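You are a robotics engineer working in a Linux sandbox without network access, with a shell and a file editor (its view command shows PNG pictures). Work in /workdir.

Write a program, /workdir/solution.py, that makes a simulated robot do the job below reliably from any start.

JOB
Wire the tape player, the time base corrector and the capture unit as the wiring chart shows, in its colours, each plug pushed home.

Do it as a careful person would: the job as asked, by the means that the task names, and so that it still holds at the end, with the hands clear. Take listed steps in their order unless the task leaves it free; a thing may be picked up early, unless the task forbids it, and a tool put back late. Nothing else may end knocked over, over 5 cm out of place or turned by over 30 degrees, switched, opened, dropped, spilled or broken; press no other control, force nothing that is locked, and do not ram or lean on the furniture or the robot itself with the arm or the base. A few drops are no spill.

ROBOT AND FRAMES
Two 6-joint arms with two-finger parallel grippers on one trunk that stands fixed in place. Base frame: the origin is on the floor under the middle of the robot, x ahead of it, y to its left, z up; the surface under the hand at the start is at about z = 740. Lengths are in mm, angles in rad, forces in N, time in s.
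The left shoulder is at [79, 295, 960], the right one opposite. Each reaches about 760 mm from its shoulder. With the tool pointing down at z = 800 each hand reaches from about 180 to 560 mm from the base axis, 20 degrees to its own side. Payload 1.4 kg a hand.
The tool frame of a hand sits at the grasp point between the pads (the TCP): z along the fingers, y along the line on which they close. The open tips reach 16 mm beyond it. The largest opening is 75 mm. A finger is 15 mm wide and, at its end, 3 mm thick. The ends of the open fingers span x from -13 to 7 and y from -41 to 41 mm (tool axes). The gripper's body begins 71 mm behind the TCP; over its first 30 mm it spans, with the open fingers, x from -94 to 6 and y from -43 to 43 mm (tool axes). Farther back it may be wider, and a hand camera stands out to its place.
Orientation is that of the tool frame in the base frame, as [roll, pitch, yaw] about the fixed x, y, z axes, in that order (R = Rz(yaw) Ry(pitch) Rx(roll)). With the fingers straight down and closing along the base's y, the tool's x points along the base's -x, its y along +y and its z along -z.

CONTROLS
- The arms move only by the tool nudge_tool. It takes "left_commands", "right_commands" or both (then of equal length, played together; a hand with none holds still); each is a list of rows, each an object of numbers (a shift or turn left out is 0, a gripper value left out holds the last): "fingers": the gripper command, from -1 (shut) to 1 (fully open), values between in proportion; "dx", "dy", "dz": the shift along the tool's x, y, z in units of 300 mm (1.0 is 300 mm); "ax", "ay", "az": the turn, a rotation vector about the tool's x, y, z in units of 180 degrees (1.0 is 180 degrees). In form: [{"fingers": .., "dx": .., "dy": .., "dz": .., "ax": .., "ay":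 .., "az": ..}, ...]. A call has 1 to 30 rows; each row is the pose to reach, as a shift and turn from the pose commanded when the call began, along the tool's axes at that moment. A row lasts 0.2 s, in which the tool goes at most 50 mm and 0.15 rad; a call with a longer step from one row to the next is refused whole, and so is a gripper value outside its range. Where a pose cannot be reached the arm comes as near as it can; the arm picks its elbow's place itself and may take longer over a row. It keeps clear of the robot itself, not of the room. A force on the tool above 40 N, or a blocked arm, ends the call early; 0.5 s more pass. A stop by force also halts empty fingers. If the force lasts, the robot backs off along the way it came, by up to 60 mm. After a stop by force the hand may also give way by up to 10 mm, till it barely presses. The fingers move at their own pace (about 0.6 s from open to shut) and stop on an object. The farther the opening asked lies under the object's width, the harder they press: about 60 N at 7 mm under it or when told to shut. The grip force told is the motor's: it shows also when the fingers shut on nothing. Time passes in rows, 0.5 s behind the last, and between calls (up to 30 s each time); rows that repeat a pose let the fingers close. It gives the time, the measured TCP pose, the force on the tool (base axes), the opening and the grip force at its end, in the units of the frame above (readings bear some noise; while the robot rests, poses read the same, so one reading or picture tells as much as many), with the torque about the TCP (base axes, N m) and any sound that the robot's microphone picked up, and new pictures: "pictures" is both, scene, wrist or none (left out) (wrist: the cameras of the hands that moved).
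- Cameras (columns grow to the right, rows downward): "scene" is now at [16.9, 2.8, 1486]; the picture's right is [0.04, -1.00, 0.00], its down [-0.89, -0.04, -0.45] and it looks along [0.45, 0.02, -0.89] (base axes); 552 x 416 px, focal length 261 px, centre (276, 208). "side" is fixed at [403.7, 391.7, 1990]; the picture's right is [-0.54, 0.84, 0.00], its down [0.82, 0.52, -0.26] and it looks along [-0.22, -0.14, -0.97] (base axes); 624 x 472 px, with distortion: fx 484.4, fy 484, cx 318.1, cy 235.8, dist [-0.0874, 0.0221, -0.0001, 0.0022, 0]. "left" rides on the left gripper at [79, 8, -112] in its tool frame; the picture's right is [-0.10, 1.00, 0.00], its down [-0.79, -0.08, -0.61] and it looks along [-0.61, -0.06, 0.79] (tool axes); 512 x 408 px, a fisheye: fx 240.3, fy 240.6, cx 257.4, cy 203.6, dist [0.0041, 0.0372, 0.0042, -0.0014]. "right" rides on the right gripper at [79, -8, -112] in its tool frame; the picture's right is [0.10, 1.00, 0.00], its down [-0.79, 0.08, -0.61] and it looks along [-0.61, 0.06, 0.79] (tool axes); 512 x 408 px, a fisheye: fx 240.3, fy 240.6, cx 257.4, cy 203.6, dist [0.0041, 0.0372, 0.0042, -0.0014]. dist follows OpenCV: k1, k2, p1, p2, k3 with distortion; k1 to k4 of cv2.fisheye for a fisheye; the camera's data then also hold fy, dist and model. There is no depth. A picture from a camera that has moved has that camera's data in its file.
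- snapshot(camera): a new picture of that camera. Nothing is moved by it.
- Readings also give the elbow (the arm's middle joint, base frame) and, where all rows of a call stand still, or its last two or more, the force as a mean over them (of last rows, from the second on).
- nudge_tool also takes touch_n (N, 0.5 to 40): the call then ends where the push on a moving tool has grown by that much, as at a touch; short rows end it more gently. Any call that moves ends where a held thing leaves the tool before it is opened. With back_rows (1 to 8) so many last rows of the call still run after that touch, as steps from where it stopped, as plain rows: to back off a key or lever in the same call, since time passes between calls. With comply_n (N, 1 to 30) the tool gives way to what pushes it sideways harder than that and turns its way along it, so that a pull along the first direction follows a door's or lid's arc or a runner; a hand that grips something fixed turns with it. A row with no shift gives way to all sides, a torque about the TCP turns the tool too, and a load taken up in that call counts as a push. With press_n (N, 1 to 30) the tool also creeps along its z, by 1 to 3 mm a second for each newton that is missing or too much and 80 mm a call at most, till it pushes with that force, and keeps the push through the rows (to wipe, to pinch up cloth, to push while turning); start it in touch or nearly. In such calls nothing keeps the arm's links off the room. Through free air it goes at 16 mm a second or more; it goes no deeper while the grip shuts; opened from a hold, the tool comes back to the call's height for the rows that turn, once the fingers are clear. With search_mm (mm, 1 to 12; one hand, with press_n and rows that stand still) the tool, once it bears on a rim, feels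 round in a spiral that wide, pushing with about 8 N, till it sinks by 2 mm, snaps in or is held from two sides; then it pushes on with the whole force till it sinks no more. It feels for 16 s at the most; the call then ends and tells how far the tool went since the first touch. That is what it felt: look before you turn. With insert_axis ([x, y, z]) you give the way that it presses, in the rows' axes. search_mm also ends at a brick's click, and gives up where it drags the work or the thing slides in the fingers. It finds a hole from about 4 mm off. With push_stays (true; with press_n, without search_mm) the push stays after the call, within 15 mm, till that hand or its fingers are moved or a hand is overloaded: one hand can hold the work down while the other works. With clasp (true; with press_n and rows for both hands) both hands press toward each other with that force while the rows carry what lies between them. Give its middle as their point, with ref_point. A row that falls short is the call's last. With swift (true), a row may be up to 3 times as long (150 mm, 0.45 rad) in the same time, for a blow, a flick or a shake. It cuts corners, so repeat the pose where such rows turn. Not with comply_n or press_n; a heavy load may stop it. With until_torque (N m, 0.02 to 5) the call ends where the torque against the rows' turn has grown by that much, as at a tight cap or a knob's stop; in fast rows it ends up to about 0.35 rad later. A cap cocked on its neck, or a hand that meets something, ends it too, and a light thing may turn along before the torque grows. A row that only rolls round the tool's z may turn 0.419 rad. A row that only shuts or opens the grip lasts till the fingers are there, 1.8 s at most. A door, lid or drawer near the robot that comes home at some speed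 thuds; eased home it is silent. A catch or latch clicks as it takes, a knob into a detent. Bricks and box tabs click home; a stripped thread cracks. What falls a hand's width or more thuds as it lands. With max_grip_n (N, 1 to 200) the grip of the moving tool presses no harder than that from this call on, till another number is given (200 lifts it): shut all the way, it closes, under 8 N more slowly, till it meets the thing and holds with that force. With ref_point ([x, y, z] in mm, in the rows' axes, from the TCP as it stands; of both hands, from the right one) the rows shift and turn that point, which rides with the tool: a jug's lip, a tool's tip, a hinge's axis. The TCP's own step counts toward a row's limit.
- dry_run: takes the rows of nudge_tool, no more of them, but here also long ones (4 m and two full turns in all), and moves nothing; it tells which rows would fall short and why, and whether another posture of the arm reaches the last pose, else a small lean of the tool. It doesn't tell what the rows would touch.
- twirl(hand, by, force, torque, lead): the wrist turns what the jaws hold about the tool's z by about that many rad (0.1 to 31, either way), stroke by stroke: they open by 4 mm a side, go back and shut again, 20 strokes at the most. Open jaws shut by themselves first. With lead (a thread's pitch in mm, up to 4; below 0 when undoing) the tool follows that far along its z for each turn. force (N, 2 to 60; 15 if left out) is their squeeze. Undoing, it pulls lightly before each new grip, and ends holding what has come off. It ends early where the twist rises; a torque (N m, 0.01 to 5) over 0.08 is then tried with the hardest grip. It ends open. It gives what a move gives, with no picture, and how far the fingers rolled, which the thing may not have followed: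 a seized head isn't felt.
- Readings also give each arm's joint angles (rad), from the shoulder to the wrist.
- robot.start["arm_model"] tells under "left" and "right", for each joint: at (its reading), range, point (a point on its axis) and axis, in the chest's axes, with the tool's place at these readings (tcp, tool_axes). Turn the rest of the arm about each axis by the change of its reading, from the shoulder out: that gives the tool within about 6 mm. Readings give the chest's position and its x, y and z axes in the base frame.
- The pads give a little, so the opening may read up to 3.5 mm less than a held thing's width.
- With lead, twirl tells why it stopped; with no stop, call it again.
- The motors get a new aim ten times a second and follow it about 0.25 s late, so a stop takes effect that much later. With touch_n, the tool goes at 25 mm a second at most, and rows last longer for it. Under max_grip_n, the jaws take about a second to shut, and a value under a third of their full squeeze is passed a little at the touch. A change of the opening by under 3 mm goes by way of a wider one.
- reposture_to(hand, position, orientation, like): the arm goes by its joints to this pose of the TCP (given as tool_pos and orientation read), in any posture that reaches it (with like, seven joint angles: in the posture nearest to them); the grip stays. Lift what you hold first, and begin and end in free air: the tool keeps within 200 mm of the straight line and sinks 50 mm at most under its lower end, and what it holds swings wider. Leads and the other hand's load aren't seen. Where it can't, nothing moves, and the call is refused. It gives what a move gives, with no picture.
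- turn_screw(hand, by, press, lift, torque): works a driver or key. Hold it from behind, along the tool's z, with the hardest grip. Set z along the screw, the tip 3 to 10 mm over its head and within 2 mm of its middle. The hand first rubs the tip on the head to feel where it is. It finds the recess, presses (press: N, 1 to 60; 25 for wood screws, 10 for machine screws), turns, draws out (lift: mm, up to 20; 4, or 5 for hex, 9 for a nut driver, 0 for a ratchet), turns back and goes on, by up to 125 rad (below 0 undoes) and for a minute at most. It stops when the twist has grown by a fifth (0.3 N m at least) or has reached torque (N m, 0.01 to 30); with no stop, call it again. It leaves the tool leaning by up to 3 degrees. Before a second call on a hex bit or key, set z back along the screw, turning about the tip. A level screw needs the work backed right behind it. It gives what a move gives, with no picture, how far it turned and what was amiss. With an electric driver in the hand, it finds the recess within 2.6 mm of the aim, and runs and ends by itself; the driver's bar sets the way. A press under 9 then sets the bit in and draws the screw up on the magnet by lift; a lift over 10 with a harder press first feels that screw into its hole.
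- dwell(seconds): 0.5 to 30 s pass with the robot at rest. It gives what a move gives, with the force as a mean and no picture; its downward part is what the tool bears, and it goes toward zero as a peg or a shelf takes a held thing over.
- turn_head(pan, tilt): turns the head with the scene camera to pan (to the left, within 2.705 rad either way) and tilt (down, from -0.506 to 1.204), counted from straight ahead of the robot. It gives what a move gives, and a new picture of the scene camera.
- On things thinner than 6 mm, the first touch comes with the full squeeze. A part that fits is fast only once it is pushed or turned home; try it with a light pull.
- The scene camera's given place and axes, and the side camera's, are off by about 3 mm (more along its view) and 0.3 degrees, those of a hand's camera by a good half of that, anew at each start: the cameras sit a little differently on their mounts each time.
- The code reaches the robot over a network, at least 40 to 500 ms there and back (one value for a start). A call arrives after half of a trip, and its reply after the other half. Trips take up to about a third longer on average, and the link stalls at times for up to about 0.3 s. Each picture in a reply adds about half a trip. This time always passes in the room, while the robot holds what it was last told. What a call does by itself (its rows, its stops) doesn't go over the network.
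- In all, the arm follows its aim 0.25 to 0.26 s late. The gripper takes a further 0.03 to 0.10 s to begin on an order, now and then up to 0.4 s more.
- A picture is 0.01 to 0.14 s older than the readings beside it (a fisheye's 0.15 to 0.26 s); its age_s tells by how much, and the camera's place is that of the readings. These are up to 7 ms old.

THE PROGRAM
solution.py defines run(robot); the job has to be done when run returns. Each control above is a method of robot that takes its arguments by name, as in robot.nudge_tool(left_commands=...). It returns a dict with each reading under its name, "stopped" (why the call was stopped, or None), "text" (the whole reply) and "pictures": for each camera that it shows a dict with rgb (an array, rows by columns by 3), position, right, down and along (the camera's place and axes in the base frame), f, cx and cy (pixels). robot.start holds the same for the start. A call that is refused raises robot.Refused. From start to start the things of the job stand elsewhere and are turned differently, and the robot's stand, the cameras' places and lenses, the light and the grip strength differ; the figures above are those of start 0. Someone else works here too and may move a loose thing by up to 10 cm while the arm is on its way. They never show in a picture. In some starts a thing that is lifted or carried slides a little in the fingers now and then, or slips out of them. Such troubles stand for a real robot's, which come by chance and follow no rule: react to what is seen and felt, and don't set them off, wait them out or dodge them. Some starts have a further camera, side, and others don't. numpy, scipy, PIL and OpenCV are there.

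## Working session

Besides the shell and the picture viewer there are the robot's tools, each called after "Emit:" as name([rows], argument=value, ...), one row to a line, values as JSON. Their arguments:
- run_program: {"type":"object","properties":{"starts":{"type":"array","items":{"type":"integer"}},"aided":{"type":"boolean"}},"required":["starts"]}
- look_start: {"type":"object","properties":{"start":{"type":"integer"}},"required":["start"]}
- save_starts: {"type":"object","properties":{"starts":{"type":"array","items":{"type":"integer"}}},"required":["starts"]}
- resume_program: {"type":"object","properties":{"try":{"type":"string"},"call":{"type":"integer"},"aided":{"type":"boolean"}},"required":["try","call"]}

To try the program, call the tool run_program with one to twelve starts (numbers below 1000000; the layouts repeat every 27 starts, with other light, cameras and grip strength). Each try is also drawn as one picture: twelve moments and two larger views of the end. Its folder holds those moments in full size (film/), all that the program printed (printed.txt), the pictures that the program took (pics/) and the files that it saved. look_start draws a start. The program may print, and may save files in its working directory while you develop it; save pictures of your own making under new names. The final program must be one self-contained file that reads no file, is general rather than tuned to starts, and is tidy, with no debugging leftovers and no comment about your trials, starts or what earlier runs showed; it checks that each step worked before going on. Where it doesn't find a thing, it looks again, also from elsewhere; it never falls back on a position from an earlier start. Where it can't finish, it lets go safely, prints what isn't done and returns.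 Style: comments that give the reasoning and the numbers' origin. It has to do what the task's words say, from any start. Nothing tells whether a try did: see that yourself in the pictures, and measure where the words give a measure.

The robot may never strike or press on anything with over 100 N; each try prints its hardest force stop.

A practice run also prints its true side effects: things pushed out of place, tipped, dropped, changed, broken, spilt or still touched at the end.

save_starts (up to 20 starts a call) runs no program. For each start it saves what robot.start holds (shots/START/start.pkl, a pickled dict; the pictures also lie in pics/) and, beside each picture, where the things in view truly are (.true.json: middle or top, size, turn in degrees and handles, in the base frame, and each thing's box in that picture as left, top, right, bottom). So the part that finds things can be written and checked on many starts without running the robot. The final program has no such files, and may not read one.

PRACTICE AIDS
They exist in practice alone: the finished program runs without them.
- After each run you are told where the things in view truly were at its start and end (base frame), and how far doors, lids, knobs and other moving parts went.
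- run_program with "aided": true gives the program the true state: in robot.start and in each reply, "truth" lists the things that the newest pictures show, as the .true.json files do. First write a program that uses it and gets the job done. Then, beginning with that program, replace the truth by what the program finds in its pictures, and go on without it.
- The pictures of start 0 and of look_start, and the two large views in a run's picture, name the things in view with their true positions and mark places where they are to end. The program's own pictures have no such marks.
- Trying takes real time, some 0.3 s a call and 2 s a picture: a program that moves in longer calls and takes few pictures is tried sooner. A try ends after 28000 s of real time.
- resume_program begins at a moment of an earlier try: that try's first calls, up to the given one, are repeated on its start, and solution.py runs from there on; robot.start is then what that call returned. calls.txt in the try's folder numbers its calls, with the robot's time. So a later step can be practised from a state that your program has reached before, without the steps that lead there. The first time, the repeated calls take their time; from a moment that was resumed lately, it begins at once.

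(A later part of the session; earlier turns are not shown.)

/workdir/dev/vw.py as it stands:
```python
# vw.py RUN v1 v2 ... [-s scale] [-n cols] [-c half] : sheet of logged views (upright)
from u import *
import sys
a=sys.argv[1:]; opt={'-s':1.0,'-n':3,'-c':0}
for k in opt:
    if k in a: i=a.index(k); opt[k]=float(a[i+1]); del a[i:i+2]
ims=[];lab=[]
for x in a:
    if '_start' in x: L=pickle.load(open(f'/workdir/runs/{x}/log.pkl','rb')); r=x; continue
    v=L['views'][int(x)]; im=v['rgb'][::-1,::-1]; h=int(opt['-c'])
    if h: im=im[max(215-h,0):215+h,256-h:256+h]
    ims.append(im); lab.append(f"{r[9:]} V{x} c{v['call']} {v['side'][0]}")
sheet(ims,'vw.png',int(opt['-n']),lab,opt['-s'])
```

```bash
cd /workdir/runs; for s in 28 35 45; do echo $s; grep -h "INSPECT\|HOME" 019_start$s/notes.txt | grep " [3456] " | sed 's/ring.*score//' | cut -c1-90; done
```

```text
28
[68 154s] HOME 5 yellow left panel -1.6 end -11.7
[111 242s] HOME 3 yellow right panel -2.0 end -10.5
[179 398s] HOME 4 yellow right panel -1.6 end -10.3
[214 466s] HOME 6 yellow right panel -1.5 end -11.2
[455 974s] INSPECT 0 5  0.90 -3 -1.87 V74
[455 974s] INSPECT 1 5  0.78 -2 -1.66 V74
[457 978s] INSPECT 3 8  0.89 -1 -0.91 V75
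[457 978s] INSPECT 4 8  0.84 -2 -1.63 V75
[462 992s] INSPECT 5 6  0.89 -1 -1.22 V76
[462 992s] INSPECT 6 6  0.82 -3 -1.55 V76
[464 996s] INSPECT 7 5  0.75 2 -0.83 V77
[464 996s] INSPECT 8 5  0.77 0 -1.29 V77
35
[68 156s] HOME 5 yellow right panel -2.2 end -12.1
[102 219s] HOME 3 yellow left panel -1.3 end -10.2
[142 304s] HOME 4 yellow right panel -0.4 end -8.6
[174 361s] HOME 6 yellow right panel -2.2 end -9.3
[499 1010s] INSPECT 0 5  0.84 -3 -1.93 V82
[499 1010s] INSPECT 1 5  0.74 -2 -1.24 V82
[504 1025s] INSPECT 3 8  0.90 -2 -1.53 V83
[504 1025s] INSPECT 4 8  0.76 -3 -2.03 V83
[506 1028s] INSPECT 5 6  0.88 1 -0.94 V84
[506 1028s] INSPECT 6 6  0.74 2 -0.25 V84
[508 1032s] INSPECT 7 5  0.75 -3 -1.50 V85
[508 1032s] INSPECT 8 5  0.77 1 -1.23 V85
45
[44 106s] HOME 5 yellow left panel -1.6 end -13.2
[78 172s] HOME 3 yellow left panel -2.5 end -11.9
[124 279s] HOME 4 yellow right panel -2.1 end -9.3
[159 350s] HOME 6 yellow right panel -2.8 end -10.4
[355 783s] INSPECT 0 5  0.90 -3 -1.52 V62
[355 783s] INSPECT 1 5  0.78 -2 -1.76 V62
[360 799s] INSPECT 3 8  0.91 -2 -1.83 V63
[360 799s] INSPECT 4 8  0.81 -3 -2.77 V63
[362 803s] INSPECT 5 6  0.89 0 -1.02 V64
[362 803s] INSPECT 6 6  0.77 -3 -0.80 V64
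[364 808s] INSPECT 7 4  0.76 -2 -1.18 V65
[364 808s] INSPECT 8 4  0.76 1 -1.53 V65
```

```bash
cd /workdir/runs; awk '/^\[(2[6-9][0-9]|3[0-6][0-9]) /' 019_start32/notes.txt | grep "look\|PLAN\|LAID\|survey\|TEXT h\|grip" | sed 's/  */ /g; s/ 747\. \]/]/g; s/ p-\?0\.0//g' | cut -c1-150
```

```text
[261 527s] look right 4 tcp [ 290.84 -212.57 901.58] V46
[261 527s] survey [ 300.22 -212.68 775. ] []
[263 531s] look right 0 tcp [ 238.71 -283.45 901.32] V47
[263 531s] survey [ 221.73 -281.18 775. ] [<red [ 445.5 -286.8] h-125.7 s0.90>, <red [ 396.3 -281.] h42.9 s0.82>]
[263 531s] PLAN 1 <red [ 444.8 -287.8] h-130.6 s0.90> [613. -6.] right [25. 15. 0.] 11.50 <red [327.5 124.4] h34.9 s0.00> room 6.00 HOIST
[266 543s] look right 0 tcp [ 437.51 -295.81 853.92] V48
[273 553s] look right 0 tcp [ 408.54 -271.87 784. ] V49
[281 570s] grip 0.30
[282 570s] look right 0 tcp [ 434.68 -279.4 764.71] V50
[288 584s] look right 5 tcp [ 286.39 -209.64 898.91] V51
[288 584s] survey [ 300.22 -212.68 775. ] []
[290 588s] look right 0 tcp [ 240.64 -277.32 901.37] V52
[290 588s] survey [ 221.7 -281.23 775. ] [<red [ 449.5 -290.5] h-125.7 s0.89>, <red [ 410.9 -256.1] h-117.1 s0.89>]
[290 588s] PLAN 1 <red [ 411.7 -257.6] h-122.3 s0.89> [584. 26.] right [12. -8. 0.] 11.50 <red [302.3 -0.6] h-0.1 s0.00> room 6.00 HOIST
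[293 607s] look right 0 tcp [ 404.5 -270.45 848.92] V53
[297 613s] look right 0 tcp [ 410.91 -267.49 783.92] V54
[302 623s] grip 13.30
[304 625s] grip 12.80
[312 654s] look right 9 tcp [316.43 1.2 786.87] V55
[319 666s] LAID <red [303.6 0.8 751.7] h-0.3 p10.2 s0.00> 12.80
[327 686s] look left 7 tcp [310.89 2.76 902.01] V56
[327 686s] survey [314.93 0.77 753.71] [<red [312.6 2.6] h35.7 s0.83>]
[327 686s] PLAN 1 <red [314.3 1.9] h40.6 s0.83> [308. 109.] left [ 0. 35. 0.] 7.50 None room 6.00 
[329 694s] look left 6 tcp [319.43 -2.21 856.74] V57
[332 698s] look left 0 tcp [317.36 9.16 784.83] V58
[336 707s] grip 13.20
[338 709s] grip 12.60
[340 710s] look left 0 tcp [315.08 3.39 766.65] V59
[341 715s] TEXT heard: pop, pop
[343 718s] look left 3 tcp [337.64 260.35 791.44] V60
[345 720s] look left 3 tcp [361.77 263.5 782.28] V61
[348 724s] look left 3 tcp [372.98 266.44 781.43] V62
[360 748s] TEXT heard: snap
[366 762s] look right 3 tcp [ 333.81 -221.84 898.85] V63
[366 762s] survey [ 339.32 -222.74 740. ] []
[368 766s] look right 0 tcp [ 242.86 -279.46 900.31] V64
[368 766s] survey [ 221.46 -281.2 775. ] [<red [ 454.2 -279.7] h4.3 s0.88>]
[368 766s] PLAN 8 <red [ 456.1 -281.2] h10.1 s0.88> [596. -36.] right [ 0. 35. 18.] -12.00 <red [ 301.7 -225.8] h-65.1 s0.00> room 6.00 
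```

```bash
cd /workdir/dev; python vw.py 019_start32 46 52 55 56 60 63 -n 3
```

```text
(no output)
```

View /workdir/dev/v/vw.png

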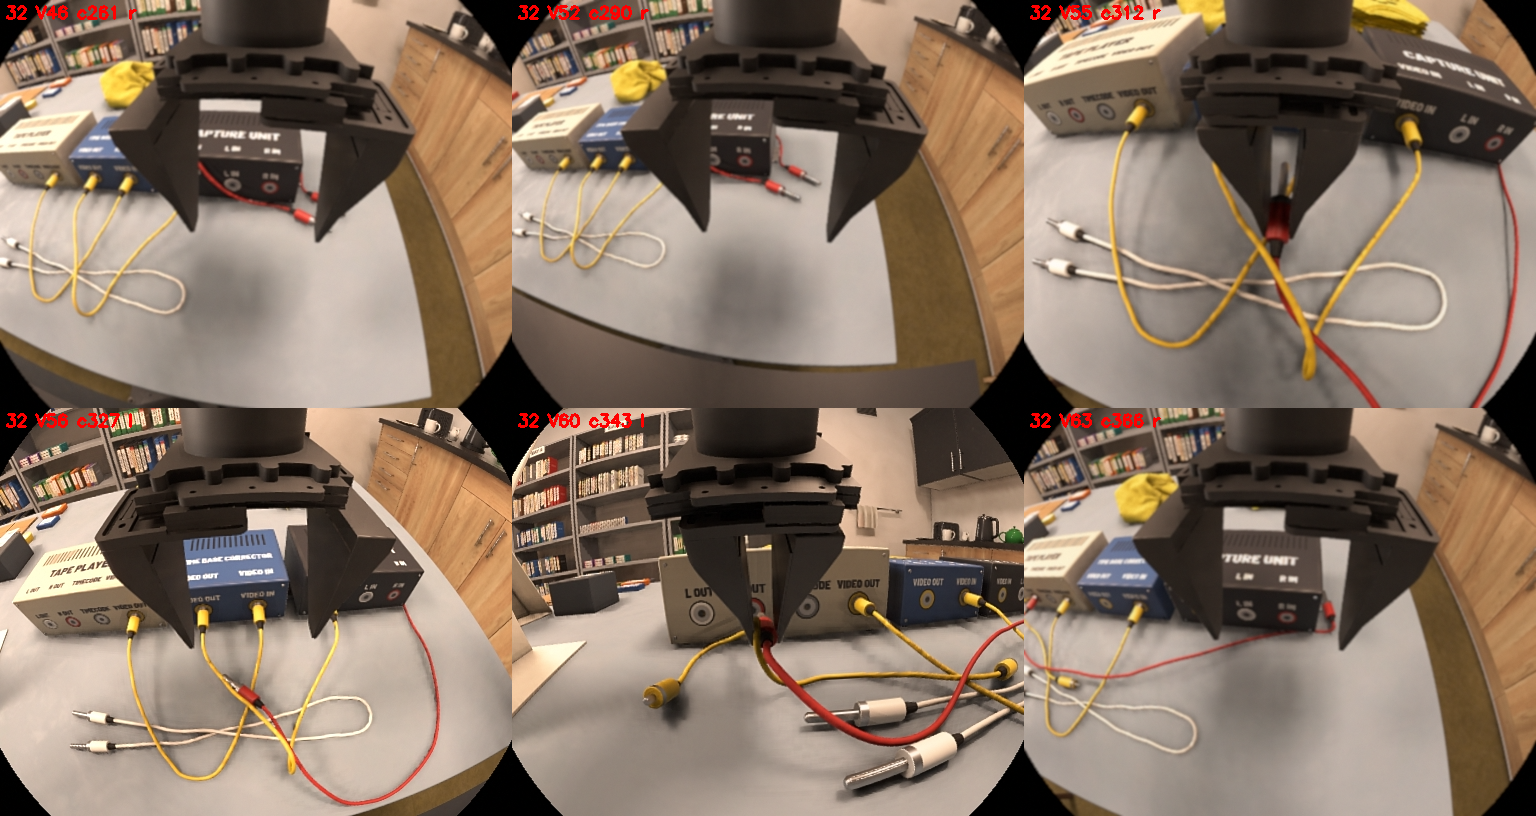

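```bash
cd /workdir/runs; cat > ../dev/b.sh <<'E'
#!/bin/bash
# b.sh RUN: where second plugs were found
for k in 3 6 8 0; do echo -n "$k: "; for f in /workdir/runs/$1_*/notes.txt; do grep -h "PLAN $k " $f | head -1 | python3 -c "
import sys,re
for l in sys.stdin:
    f=[float(x) for x in re.findall(r'-?\d+\.?\d*',l.split('] ',1)[1])]; print(f'({f[7]:.0f},{f[8]:.0f},h{f[4]:.0f})',end=' ')"; done; echo; done
E
chmod +x ../dev/b.sh; ../dev/b.sh 019; awk '/^\[(39[5-9]|4[0-6][0-9]) /' 019_start35/notes.txt | grep -v "send\|  off\|  way" | sed 's/  */ /g; s/ 747\. \]/]/g; s/ p-\?0\.0//g' | cut -c1-140 | head -60
```

```text
3: (145,121,h95) (41,97,h62) (133,100,h47) (100,109,h55) (80,106,h61) (66,149,h70) (99,124,h57) (127,119,h54) (110,111,h55) (113,118,h62) (117,115,h53) (146,138,h54) 
6: (519,162,h-69) (436,155,h-4) (566,78,h-58) (492,170,h-64) (543,70,h-66) (496,151,h-65) (563,148,h-71) (469,146,h-56) (532,102,h-79) (475,155,h-62) (586,143,h-79) (481,161,h-62) 
8: (558,95,h-68) (596,-36,h10) (521,92,h-99) (579,50,h-59) (567,101,h-74) (561,106,h-42) (573,123,h-61) (550,102,h-81) (568,94,h-65) (547,94,h-54) (537,83,h-70) (541,106,h-67) 
0: (31,115,h58) (-16,138,h85) (-6,180,h61) (-19,128,h92) (-3,232,h65) (5,125,h68) (6,178,h64) (-48,155,h78) (7,147,h64) (114,188,h62) (-41,187,h73) (-13,155,h90) 
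[397 826s] look left 4 tcp [279.97 168.6 901.39] V66
[397 826s] survey [289.98 167.46 740. ] [<white [248.6 162.3] h65.7 s0.95>, <white [ 235. -216.2] h-74.3 s0.70>]
[397 826s] PLAN 0 <white [247.5 162.4] h61.2 s0.95> [ -6. 180.] right [12. 35. 0.] 7.50 None room 6.00 
[401 844s] look right 0 tcp [255.06 160.16 850.01] V67
[401 844s] hover <white [247.5 162.4] h61.2 s0.95> [<white [248.7 165.1] h54.3 s0.93>, <white [279.3 208.7] h35.7 s0.70>]
[405 849s] look right 0 tcp [249.75 164.02 779.87] V68
[405 849s] low <white [249.3 163.2 746.7] h58.5 s0.93> 1.17
[412 862s] down [ 4.54 -0.54 5.69] [-0.5 -1.2 1.1]
[413 864s] grip 12.80
[415 866s] grip 12.50
[417 867s] look right 0 tcp [253.08 168.92 763.46] V69
[417 867s] HELD [15.36 0. 9.44] [-0.81 -0. 0.59] [15.57 0.33 9.56] 12.50
[420 874s] look right 4 tcp [338.34 162.5 801.38] V70
[422 876s] look right 0 tcp [368.89 154.57 790.36] V71
[425 879s] look right 3 tcp [376.29 161.42 789.3 ] V72
[426 881s] LAND 0 0 0 tip [ 1.15 -2.27 0.69] held [14.02 4.89 8.73]
[427 882s] press (1, 2) tip [ 0.95 -2.92 1.07] F [-4.9 -3.3 0.2]
[428 889s] rub tip [ 2.48 -4.02 -1.19] F [-4.2 -1.3 -2.2]
[429 890s] press (6,) tip [ 3.93 -5.04 -2.64] F [-8.1 -1.5 0.9]
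[430 891s] press (9,) tip [ 4.99 -6.53 -4.63] F [-8.6 3.6 0.7]
[431 892s] press (12,) tip [ 5.58 -7.65 -5.01] F [-15.2 -3.5 0.8]
[432 893s] press (15,) tip [ 6.17 -9.09 -4.7 ] F [-16.6 -2.4 0.2]
[433 895s] TEXT stopped in row 3 (right hand): the arm was blocked; the commanded pose is now the measured one
[433 895s] press (18,) tip [ 6.16 -7.1 -5.85] F [-0.5 -0.6 0.4]
[433 895s] SQUARE -5.94
[434 897s] TEXT stopped in row 6 (right hand): the arm was blocked; the commanded pose is now the measured one
[434 897s] press (21,) tip [ 4.65 -4.48 0.74] F [-0.7 -0.3 0.3]
[435 898s] NOSNAP panel -1.4 end -2.6 [ 4.34 -3.22 0.51]
[436 900s] back [ 8.08 9.35 -9.86] F [ 2.4 4.3 -0.7]
[438 901s] look right 3 tcp [369.16 152. 774.6 ] V73
[443 908s] look right 3 tcp [379.16 160.31 788.2 ] V74
[444 910s] LAND 0 0 -3.50 tip [-1.43 -1.17 -1.4 ] held [15.67 3.87 9.67]
[445 911s] press (1, 2) tip [-1.86 -1.49 -1.51] F [-4.5 -5.4 0.2]
[446 917s] rub tip [ 3.67 -3.29 -4.96] F [-2.8 -0.1 -3. ]
[447 918s] press (6,) tip [ 5.94 -5.25 -6.12] F [-7.7 -1.9 0. ]
[448 920s] press (6,) tip [ 6.03 -5.28 -6.04] F [-4.7 3.1 0. ]
[449 921s] press (9,) tip [ 6.45 -6.57 -5.75] F [-8.7 2.2 0.8]
[450 922s] press (12,) tip [ 7.33 -7.73 -6.07] F [-11.3 2.1 0. ]
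[450 922s] SQUARE -8.10
[451 923s] press (15,) tip [ 8.27 -10.52 3.79] F [-18.1 -5.3 1. ]
[452 924s] press (15,) tip [ 9.03 -11.27 5.67] F [-18.9 -4.5 2.5]
[453 926s] TEXT stopped in row 3 (right hand): the arm was blocked; the commanded pose is now the measured one
[453 926s] press (18,) tip [ 8.42 -7.82 5.3 ] F [-0.4 -0.9 0.2]
[453 926s] SQUARE 5.23
[454 928s] TEXT stopped in row 7 (right hand): the held thing left the tool; the commanded pose is now the measured one
[454 928s] press (21,) tip [ 10.66 -34.68 18.22] F [-2.2 -0.4 -0.5]
[454 928s] OUTCOME lost
[462 949s] look left 5 tcp [404.13 148.55 899.4 ] V75
[462 949s] survey [411.98 144.68 856.75] [<white [364.5 172.5] h52.9 s0.94>, <white [406. -78.2] h-87.1 s0.70>]
[462 949s] PLAN 0 <white [363.3 171.9] h58.3 s0.94> [-15. 64.] left [ 6. 35. 0.] 7.50 None room 6.00 
[465 956s] look left 3 tcp [366.49 171.87 852.7 ] V76
[465 956s] hover <white [363.3 171.9] h58.3 s0.94> [<white [365.2 170.5] h55.7 s0.87>, <white [391.5 205.5] h12.9 s0.75>]
[467 959s] look left 0 tcp [364.45 172.93 780.77] V77
[467 959s] low <white [365.3 172. 745.8] h58.8 s0.87> 1.48
[469 964s] down [-0.04 -0.61 -0.75] [-0.9 0.1 4.6]
```

```bash
cd /workdir/runs; awk '/^\[(40[5-9]|41[0-2]) /' 019_start35/notes.txt | sed 's/  */ /g' | cut -c1-140 | head -20; cat 01[89]_*/notes.txt | grep "\] down" | python3 -c "
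import sys,re,numpy as np
A=np.array([[float(x) for x in re.findall(r'-?\d+\.?\d*',l.split('down')[1])] for l in sys.stdin])
np.set_printoptions(precision=1,suppress=True,linewidth=150)
print(len(A)); print(np.percentile(A,[2,10,50,90,98],axis=0)); print(A[(A[:,2]>3)|(np.abs(A[:,0])>3.5)|(np.abs(A[:,1])>3.5)])"
```

```text
[405 849s] look right 0 tcp [249.75 164.02 779.87] V68
[405 849s] low <white [249.3 163.2 746.7] h58.5 p0.0 s0.93> 1.17
[406 852s] send right 7 slack [ 0.16 2.15 0.93 -1.48 1.15 0.65] F [0.6 1.3 1.2] w 27.70 None
[406 852s] off [-0.26 1.57 6.2 ] [ 0.43 -0.06 -0.02]
[407 853s] send right 4 slack [ 0.03 2.11 0.89 -1.31 0.98 0.55] F [ 0.4 -0.6 1.7] w 27.70 None
[407 853s] off [-0.44 1.06 4.39] [ 0.26 -0.19 -0.04]
[408 855s] send right 4 slack [-0.02 2.09 0.68 -1.16 0.82 0.48] F [0.2 0. 1.8] w 27.70 None
[408 855s] off [-0.04 0.15 3.51] [ 0.2 -0.17 -0.1 ]
[409 856s] send right 5 slack [-0.11 2.05 -0.91 -0.94 0.5 0.32] F [ 0.5 -0.9 1. ] w 27.70 None
[409 856s] off [0.76 2.02 4.47] [ 0.56 -0.41 -0.21]
[410 858s] send right 5 slack [-0.09 2.04 -1.02 1.33 -0.9 0.15] F [-0.4 -2.3 1.4] w 27.70 None
[410 858s] off [1.52 1.57 4.29] [ 0.56 -0.39 -0.32]
[411 859s] send right 4 slack [-0.04 2.05 -1.14 1.16 -1.1 0.16] F [-0.9 -1.4 0.5] w 27.70 None
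[412 862s] send right 10 slack [-0.04 2.47 -1.15 -0.7 -1.33 -0.1 ] F [-0.5 -1.2 1.1] w 27.70 None
[412 862s] down [ 4.54 -0.54 5.69] [-0.5 -1.2 1.1]
179
[[-3.2 -3.8 -3.3 -4.6 -2.9  0.7]
 [-1.6 -2.2 -2.5 -2.2 -1.4  1. ]
 [-0.1  0.1 -1.  -0.5 -0.1  3.6]
 [ 1.5  2.   1.4  0.7  1.5  8.5]
 [ 2.3  3.5  3.4  1.   2.4 18.2]]
[[ -0.4  -0.9   3.   -0.1  -0.4   4. ]
 [  0.1  -0.6   3.4   0.9   1.3  11.5]
 [  1.4   1.2   3.4  -2.8  -1.2   8.7]
 [ -0.3  -1.    3.2  -1.8  -0.5   7.7]
 [  0.8   3.8  -0.6   0.5   0.6   0.9]
 [ -1.5  -4.6   2.9  -0.1  -0.5   7.4]
 [  0.8   0.1   3.1  -1.3  -0.7   6.3]
 [  5.3  11.2   8.7  -4.6  -5.4  12.7]
 [  0.2   4.3  -3.   -0.7  -0.3   6.1]
 [  4.5  -0.5   5.7  -0.5  -1.2   1.1]
 [ -1.1  -3.8   0.2  -3.5   0.1   3.4]
 [  0.1  -1.8   4.2  -1.   -0.8   6.2]
 [ -6.4  -6.3  -1.4 -15.1   7.1  33.7]
 [ -3.7  -1.   -7.8   0.8  -0.3   1.9]
 [  1.9   4.1  -1.2   1.1   1.1   1.1]
 [ -1.9  -3.8  -3.3  -0.6   2.3   6.3]
 [ -2.5  -5.5  -0.6  -0.7   0.    1.7]]
```

```bash
cd /workdir/runs; awk '/^\[(17[0-9]|18[0-9]|19[0-9]|20[0-3]) /' 019_start38/notes.txt | grep -v "send\|  off\|  way\|look" | sed 's/  */ /g' | cut -c1-120 | head -30; echo; awk '/^\[(30[0-9]|31[0-9]|32[0-9]|33[0-9]|34[0-6]) /' 019_start44/notes.txt | grep -v "send\|  off\|  way" | sed 's/  */ /g; s/ 747\. \]/]/g; s/ p-\?0\.0//g' | cut -c1-160 | head -30
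```

```text
[181 384s] LAND 1 0 0 tip [-4.76 0.35 2.9 ] held [5.07 0.94 6.78]
[182 386s] press (1, 2) tip [-5.76 -1.18 5.97] F [-3.3 -2.5 0.8]
[183 392s] rub tip [ -3.74 -13.38 8.14] F [-0.4 0.6 -5. ]
[184 393s] press (6,) tip [ -1.31 -15.9 5.65] F [-8.2 -2.5 -2.1]
[185 395s] press (6,) tip [ -1.18 -16.45 5.39] F [-6.4 -1.1 0.2]
[185 395s] SQUARE 4.23
[186 396s] press (9,) tip [ 1.57 -25.54 2.33] F [-8.9 0.6 3. ]
[187 397s] press (9,) tip [ 2.73 -27.2 2.07] F [-13.3 -4.1 2.5]
[188 398s] press (9,) tip [ 2.76 -27.39 1.82] F [-13.6 -5.4 3.5]
[189 400s] press (12,) tip [ 3.52 -28.61 1.96] F [-18.4 -4. 3.7]
[190 401s] press (15,) tip [ 4.52 -30.01 2.38] F [-19.6 -5.8 2.4]
[191 403s] TEXT stopped in row 3 (right hand): the arm was blocked; the commanded pose is now the measured one
[191 403s] press (18,) tip [ 0.31 -23.92 0.51] F [-4. -2.4 3.7]
[192 405s] TEXT stopped in row 6 (right hand): the arm was blocked; the commanded pose is now the measured one
[192 405s] press (21,) tip [ 1.11 -24.6 0.76] F [-4.2 -3.7 3.2]
[193 406s] NOSNAP panel -0.2 end -22.4 [ 0.26 -23.47 -0.05]
[193 406s] OUTCOME partly
[201 428s] INSPECT 1 6 ring False score 0.84 10 9.97 V37

[304 704s] look left 0 tcp [298.44 135.79 900.34] V53
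[304 704s] survey [310.41 137.59 748.71] [<white [295.5 147.4] h-42.9 s0.92>, <white [265.1 258.2] h-30.0 s0.89>, <white [296.9 217.5] h-5.7 s0.76>, <white [224
[304 704s] PLAN 7 <white [294.6 147.3] h-35.7 s0.92> [ 23. 129.] right [205. -8. 0.] 11.50 <white [ 347.7 -325.5] h-65.1 s0.00> room 6.00 
[310 728s] look right 0 tcp [294.91 141.8 854.43] V54
[310 728s] hover <white [294.6 147.3] h-35.7 s0.92> [<white [292.5 147.5] h-42.9 s0.93>]
[313 733s] look right 0 tcp [299.64 141.18 780.81] V55
[313 733s] low <white [285.3 148.2 722.5] h-34.3 s0.93> 0.06
[314 735s] PICK FAILED gone
[320 756s] look left 0 tcp [300.51 140.73 898.82] V56
[320 756s] survey [310.41 137.59 748.71] [<white [296.8 146.8] h-42.9 s0.92>, <white [267. 257.1] h-32.9 s0.88>, <white [296.4 218.6] h-5.7 s0.79>, <white [279.
[320 756s] PLAN 7 <white [296.4 146.9] h-35.5 s0.92> [ 24. 128.] right [205. -8. 0.] 11.50 <white [ 347.7 -325.5] h-65.1 s0.00> room 6.00 
[326 780s] look right 0 tcp [298.13 142.57 854.48] V57
[326 780s] hover <white [296.4 146.9] h-35.5 s0.92> [<white [291.8 148.] h-42.9 s0.92>]
[328 783s] look right 0 tcp [300.34 141.9 780.27] V58
[328 783s] low <white [288. 147.1 731.8] h-34.2 p-2.0 s0.92> 0.28
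[329 786s] PICK FAILED gone
[335 806s] look left 0 tcp [301.21 140.78 901.82] V59
[335 806s] survey [310.41 137.59 748.71] [<white [296.5 147.6] h-42.9 s0.91>, <white [267.5 257.5] h-30.0 s0.88>, <white [288.4 231.] h15.7 s0.77>, <white [299.
[335 806s] PLAN 7 <white [268.7 258.4] h-50.5 s0.88> [-85. 158.] left [20. -8. 10.] 11.50 <white [278.3 99.6] h-65.1 s0.00> room 6.00 HOIST
[338 819s] look left 0 tcp [273.12 247.36 854.19] V60
[338 819s] hover <white [268.7 258.4] h-50.5 s0.88> [<white [268.1 259.7] h-45.7 s0.94>, <white [290. 301.5] h140.0 s0.69>, <white [278. 226.3] h-114.3 s0.68>]
[342 825s] look left 0 tcp [276.13 245.34 783.69] V61
[342 825s] low <white [271.5 257.8 733.8] h-52.7 p4.0 s0.94> 0.36
[343 828s] PICK FAILED gone
[346 836s] look left 0 tcp [300.57 138.44 900.2 ] V62
[346 836s] survey [310.41 137.59 748.71] [<white [296.9 145.8] h-42.9 s0.92>, <white [267. 256.5] h-30.0 s0.89>, <white [301.1 212.7] h-2.9 s0.79>, <white [205.
[346 836s] PLAN 7 <white [268.7 257.4] h-50.2 s0.89> [-84. 157.] left [ 0. -8. 10.] 11.50 <white [278.3 99.6] h-65.1 s0.00> room 6.00 HOIST
```

```bash
cd /workdir/dev; grep -h "look\|LAID" ../runs/019_start41/notes.txt | grep -A2 LAID | cut -c1-80; grep -h "look\|LAID" ../runs/018_start7/notes.txt | grep -A1 LAID | tail -2| cut -c1-80; grep -h "look\|LAID" ../runs/019_start46/notes.txt | grep -A1 LAID | tail -2| cut -c1-80;  grep -h "look\|LAID" ../runs/019_start48/notes.txt | grep -A1 LAID | tail -2| cut -c1-80
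```

```text
[274 622s] LAID <white [383.6 197.9 750.4] h34.8 p0.4 s0.00> 12.70
[279 632s] look left 3 tcp [383.33 202.22 903.93] V52
[283 649s] look right 4 tcp [388.77 201.09 858.56] V53
[314 647s] LAID <white [354.2 125.3 751.7] h0.4 p3.0 s0.00> 12.70
[320 655s] look left 0 tcp [356.27 123.02 903.48] V52
[301 626s] LAID <white [433.5 -25.9 754.3] h-34.6 p2.9 s0.00> 12.80
[309 647s] look right 6 tcp [396.68 -57.75 908.73] V52
[272 586s] LAID <white [ 406.5 -202.7  753.2] h-35.1 p2.1 s0.00> 12.30
[279 605s] look right 0 tcp [ 411.16 -214.19  904.86] V48
```

```bash
cd /workdir; ls dev dev/parts; wc -l dev/parts/* solution.py
```

```text
dev:
a1.py
a10.py
a11.py
a2.py
a3.py
a4.py
a5.py
a6.py
a7.py
a8.py
a9.py
b.sh
ba0.pkl
ba0.py
ba1.pkl
ba1.py
ba2.pkl
ba2.py
base0.py
build.py
c1.py
devlog.py
em.py
em2.py
ex.py
g1.py
g2.py
h1.py
h2.py
k1.py
k2.py
lag.py
lib0.py
p1.py
p2.pkl
p2.py
parts
parts016
parts017
parts019
pg.py
picks016.pkl
r1.py
r2.py
r3.py
r4.py
rows.pkl
rows27.pkl
s.sh
sc.py
sheet.py
sol.py
t.sh
t1.py
t2.py
t3.py
u.py
v
vis0.py
vw.py
x1.py
x2.py
x3.py
x4.py
x5.py
x6.py
x7.py
x8.py
xbase.py
xgrab.py

dev/parts:
10_arm.py
20_view.py
30_row.py
40_plug.py
45_room.py
50_rig.py
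60_hands.py
70_job.py
   169 dev/parts/10_arm.py
    87 dev/parts/20_view.py
   235 dev/parts/30_row.py
   227 dev/parts/40_plug.py
   191 dev/parts/45_room.py
   173 dev/parts/50_rig.py
   333 dev/parts/60_hands.py
   318 dev/parts/70_job.py
  1773 solution.py
  3506 total
```

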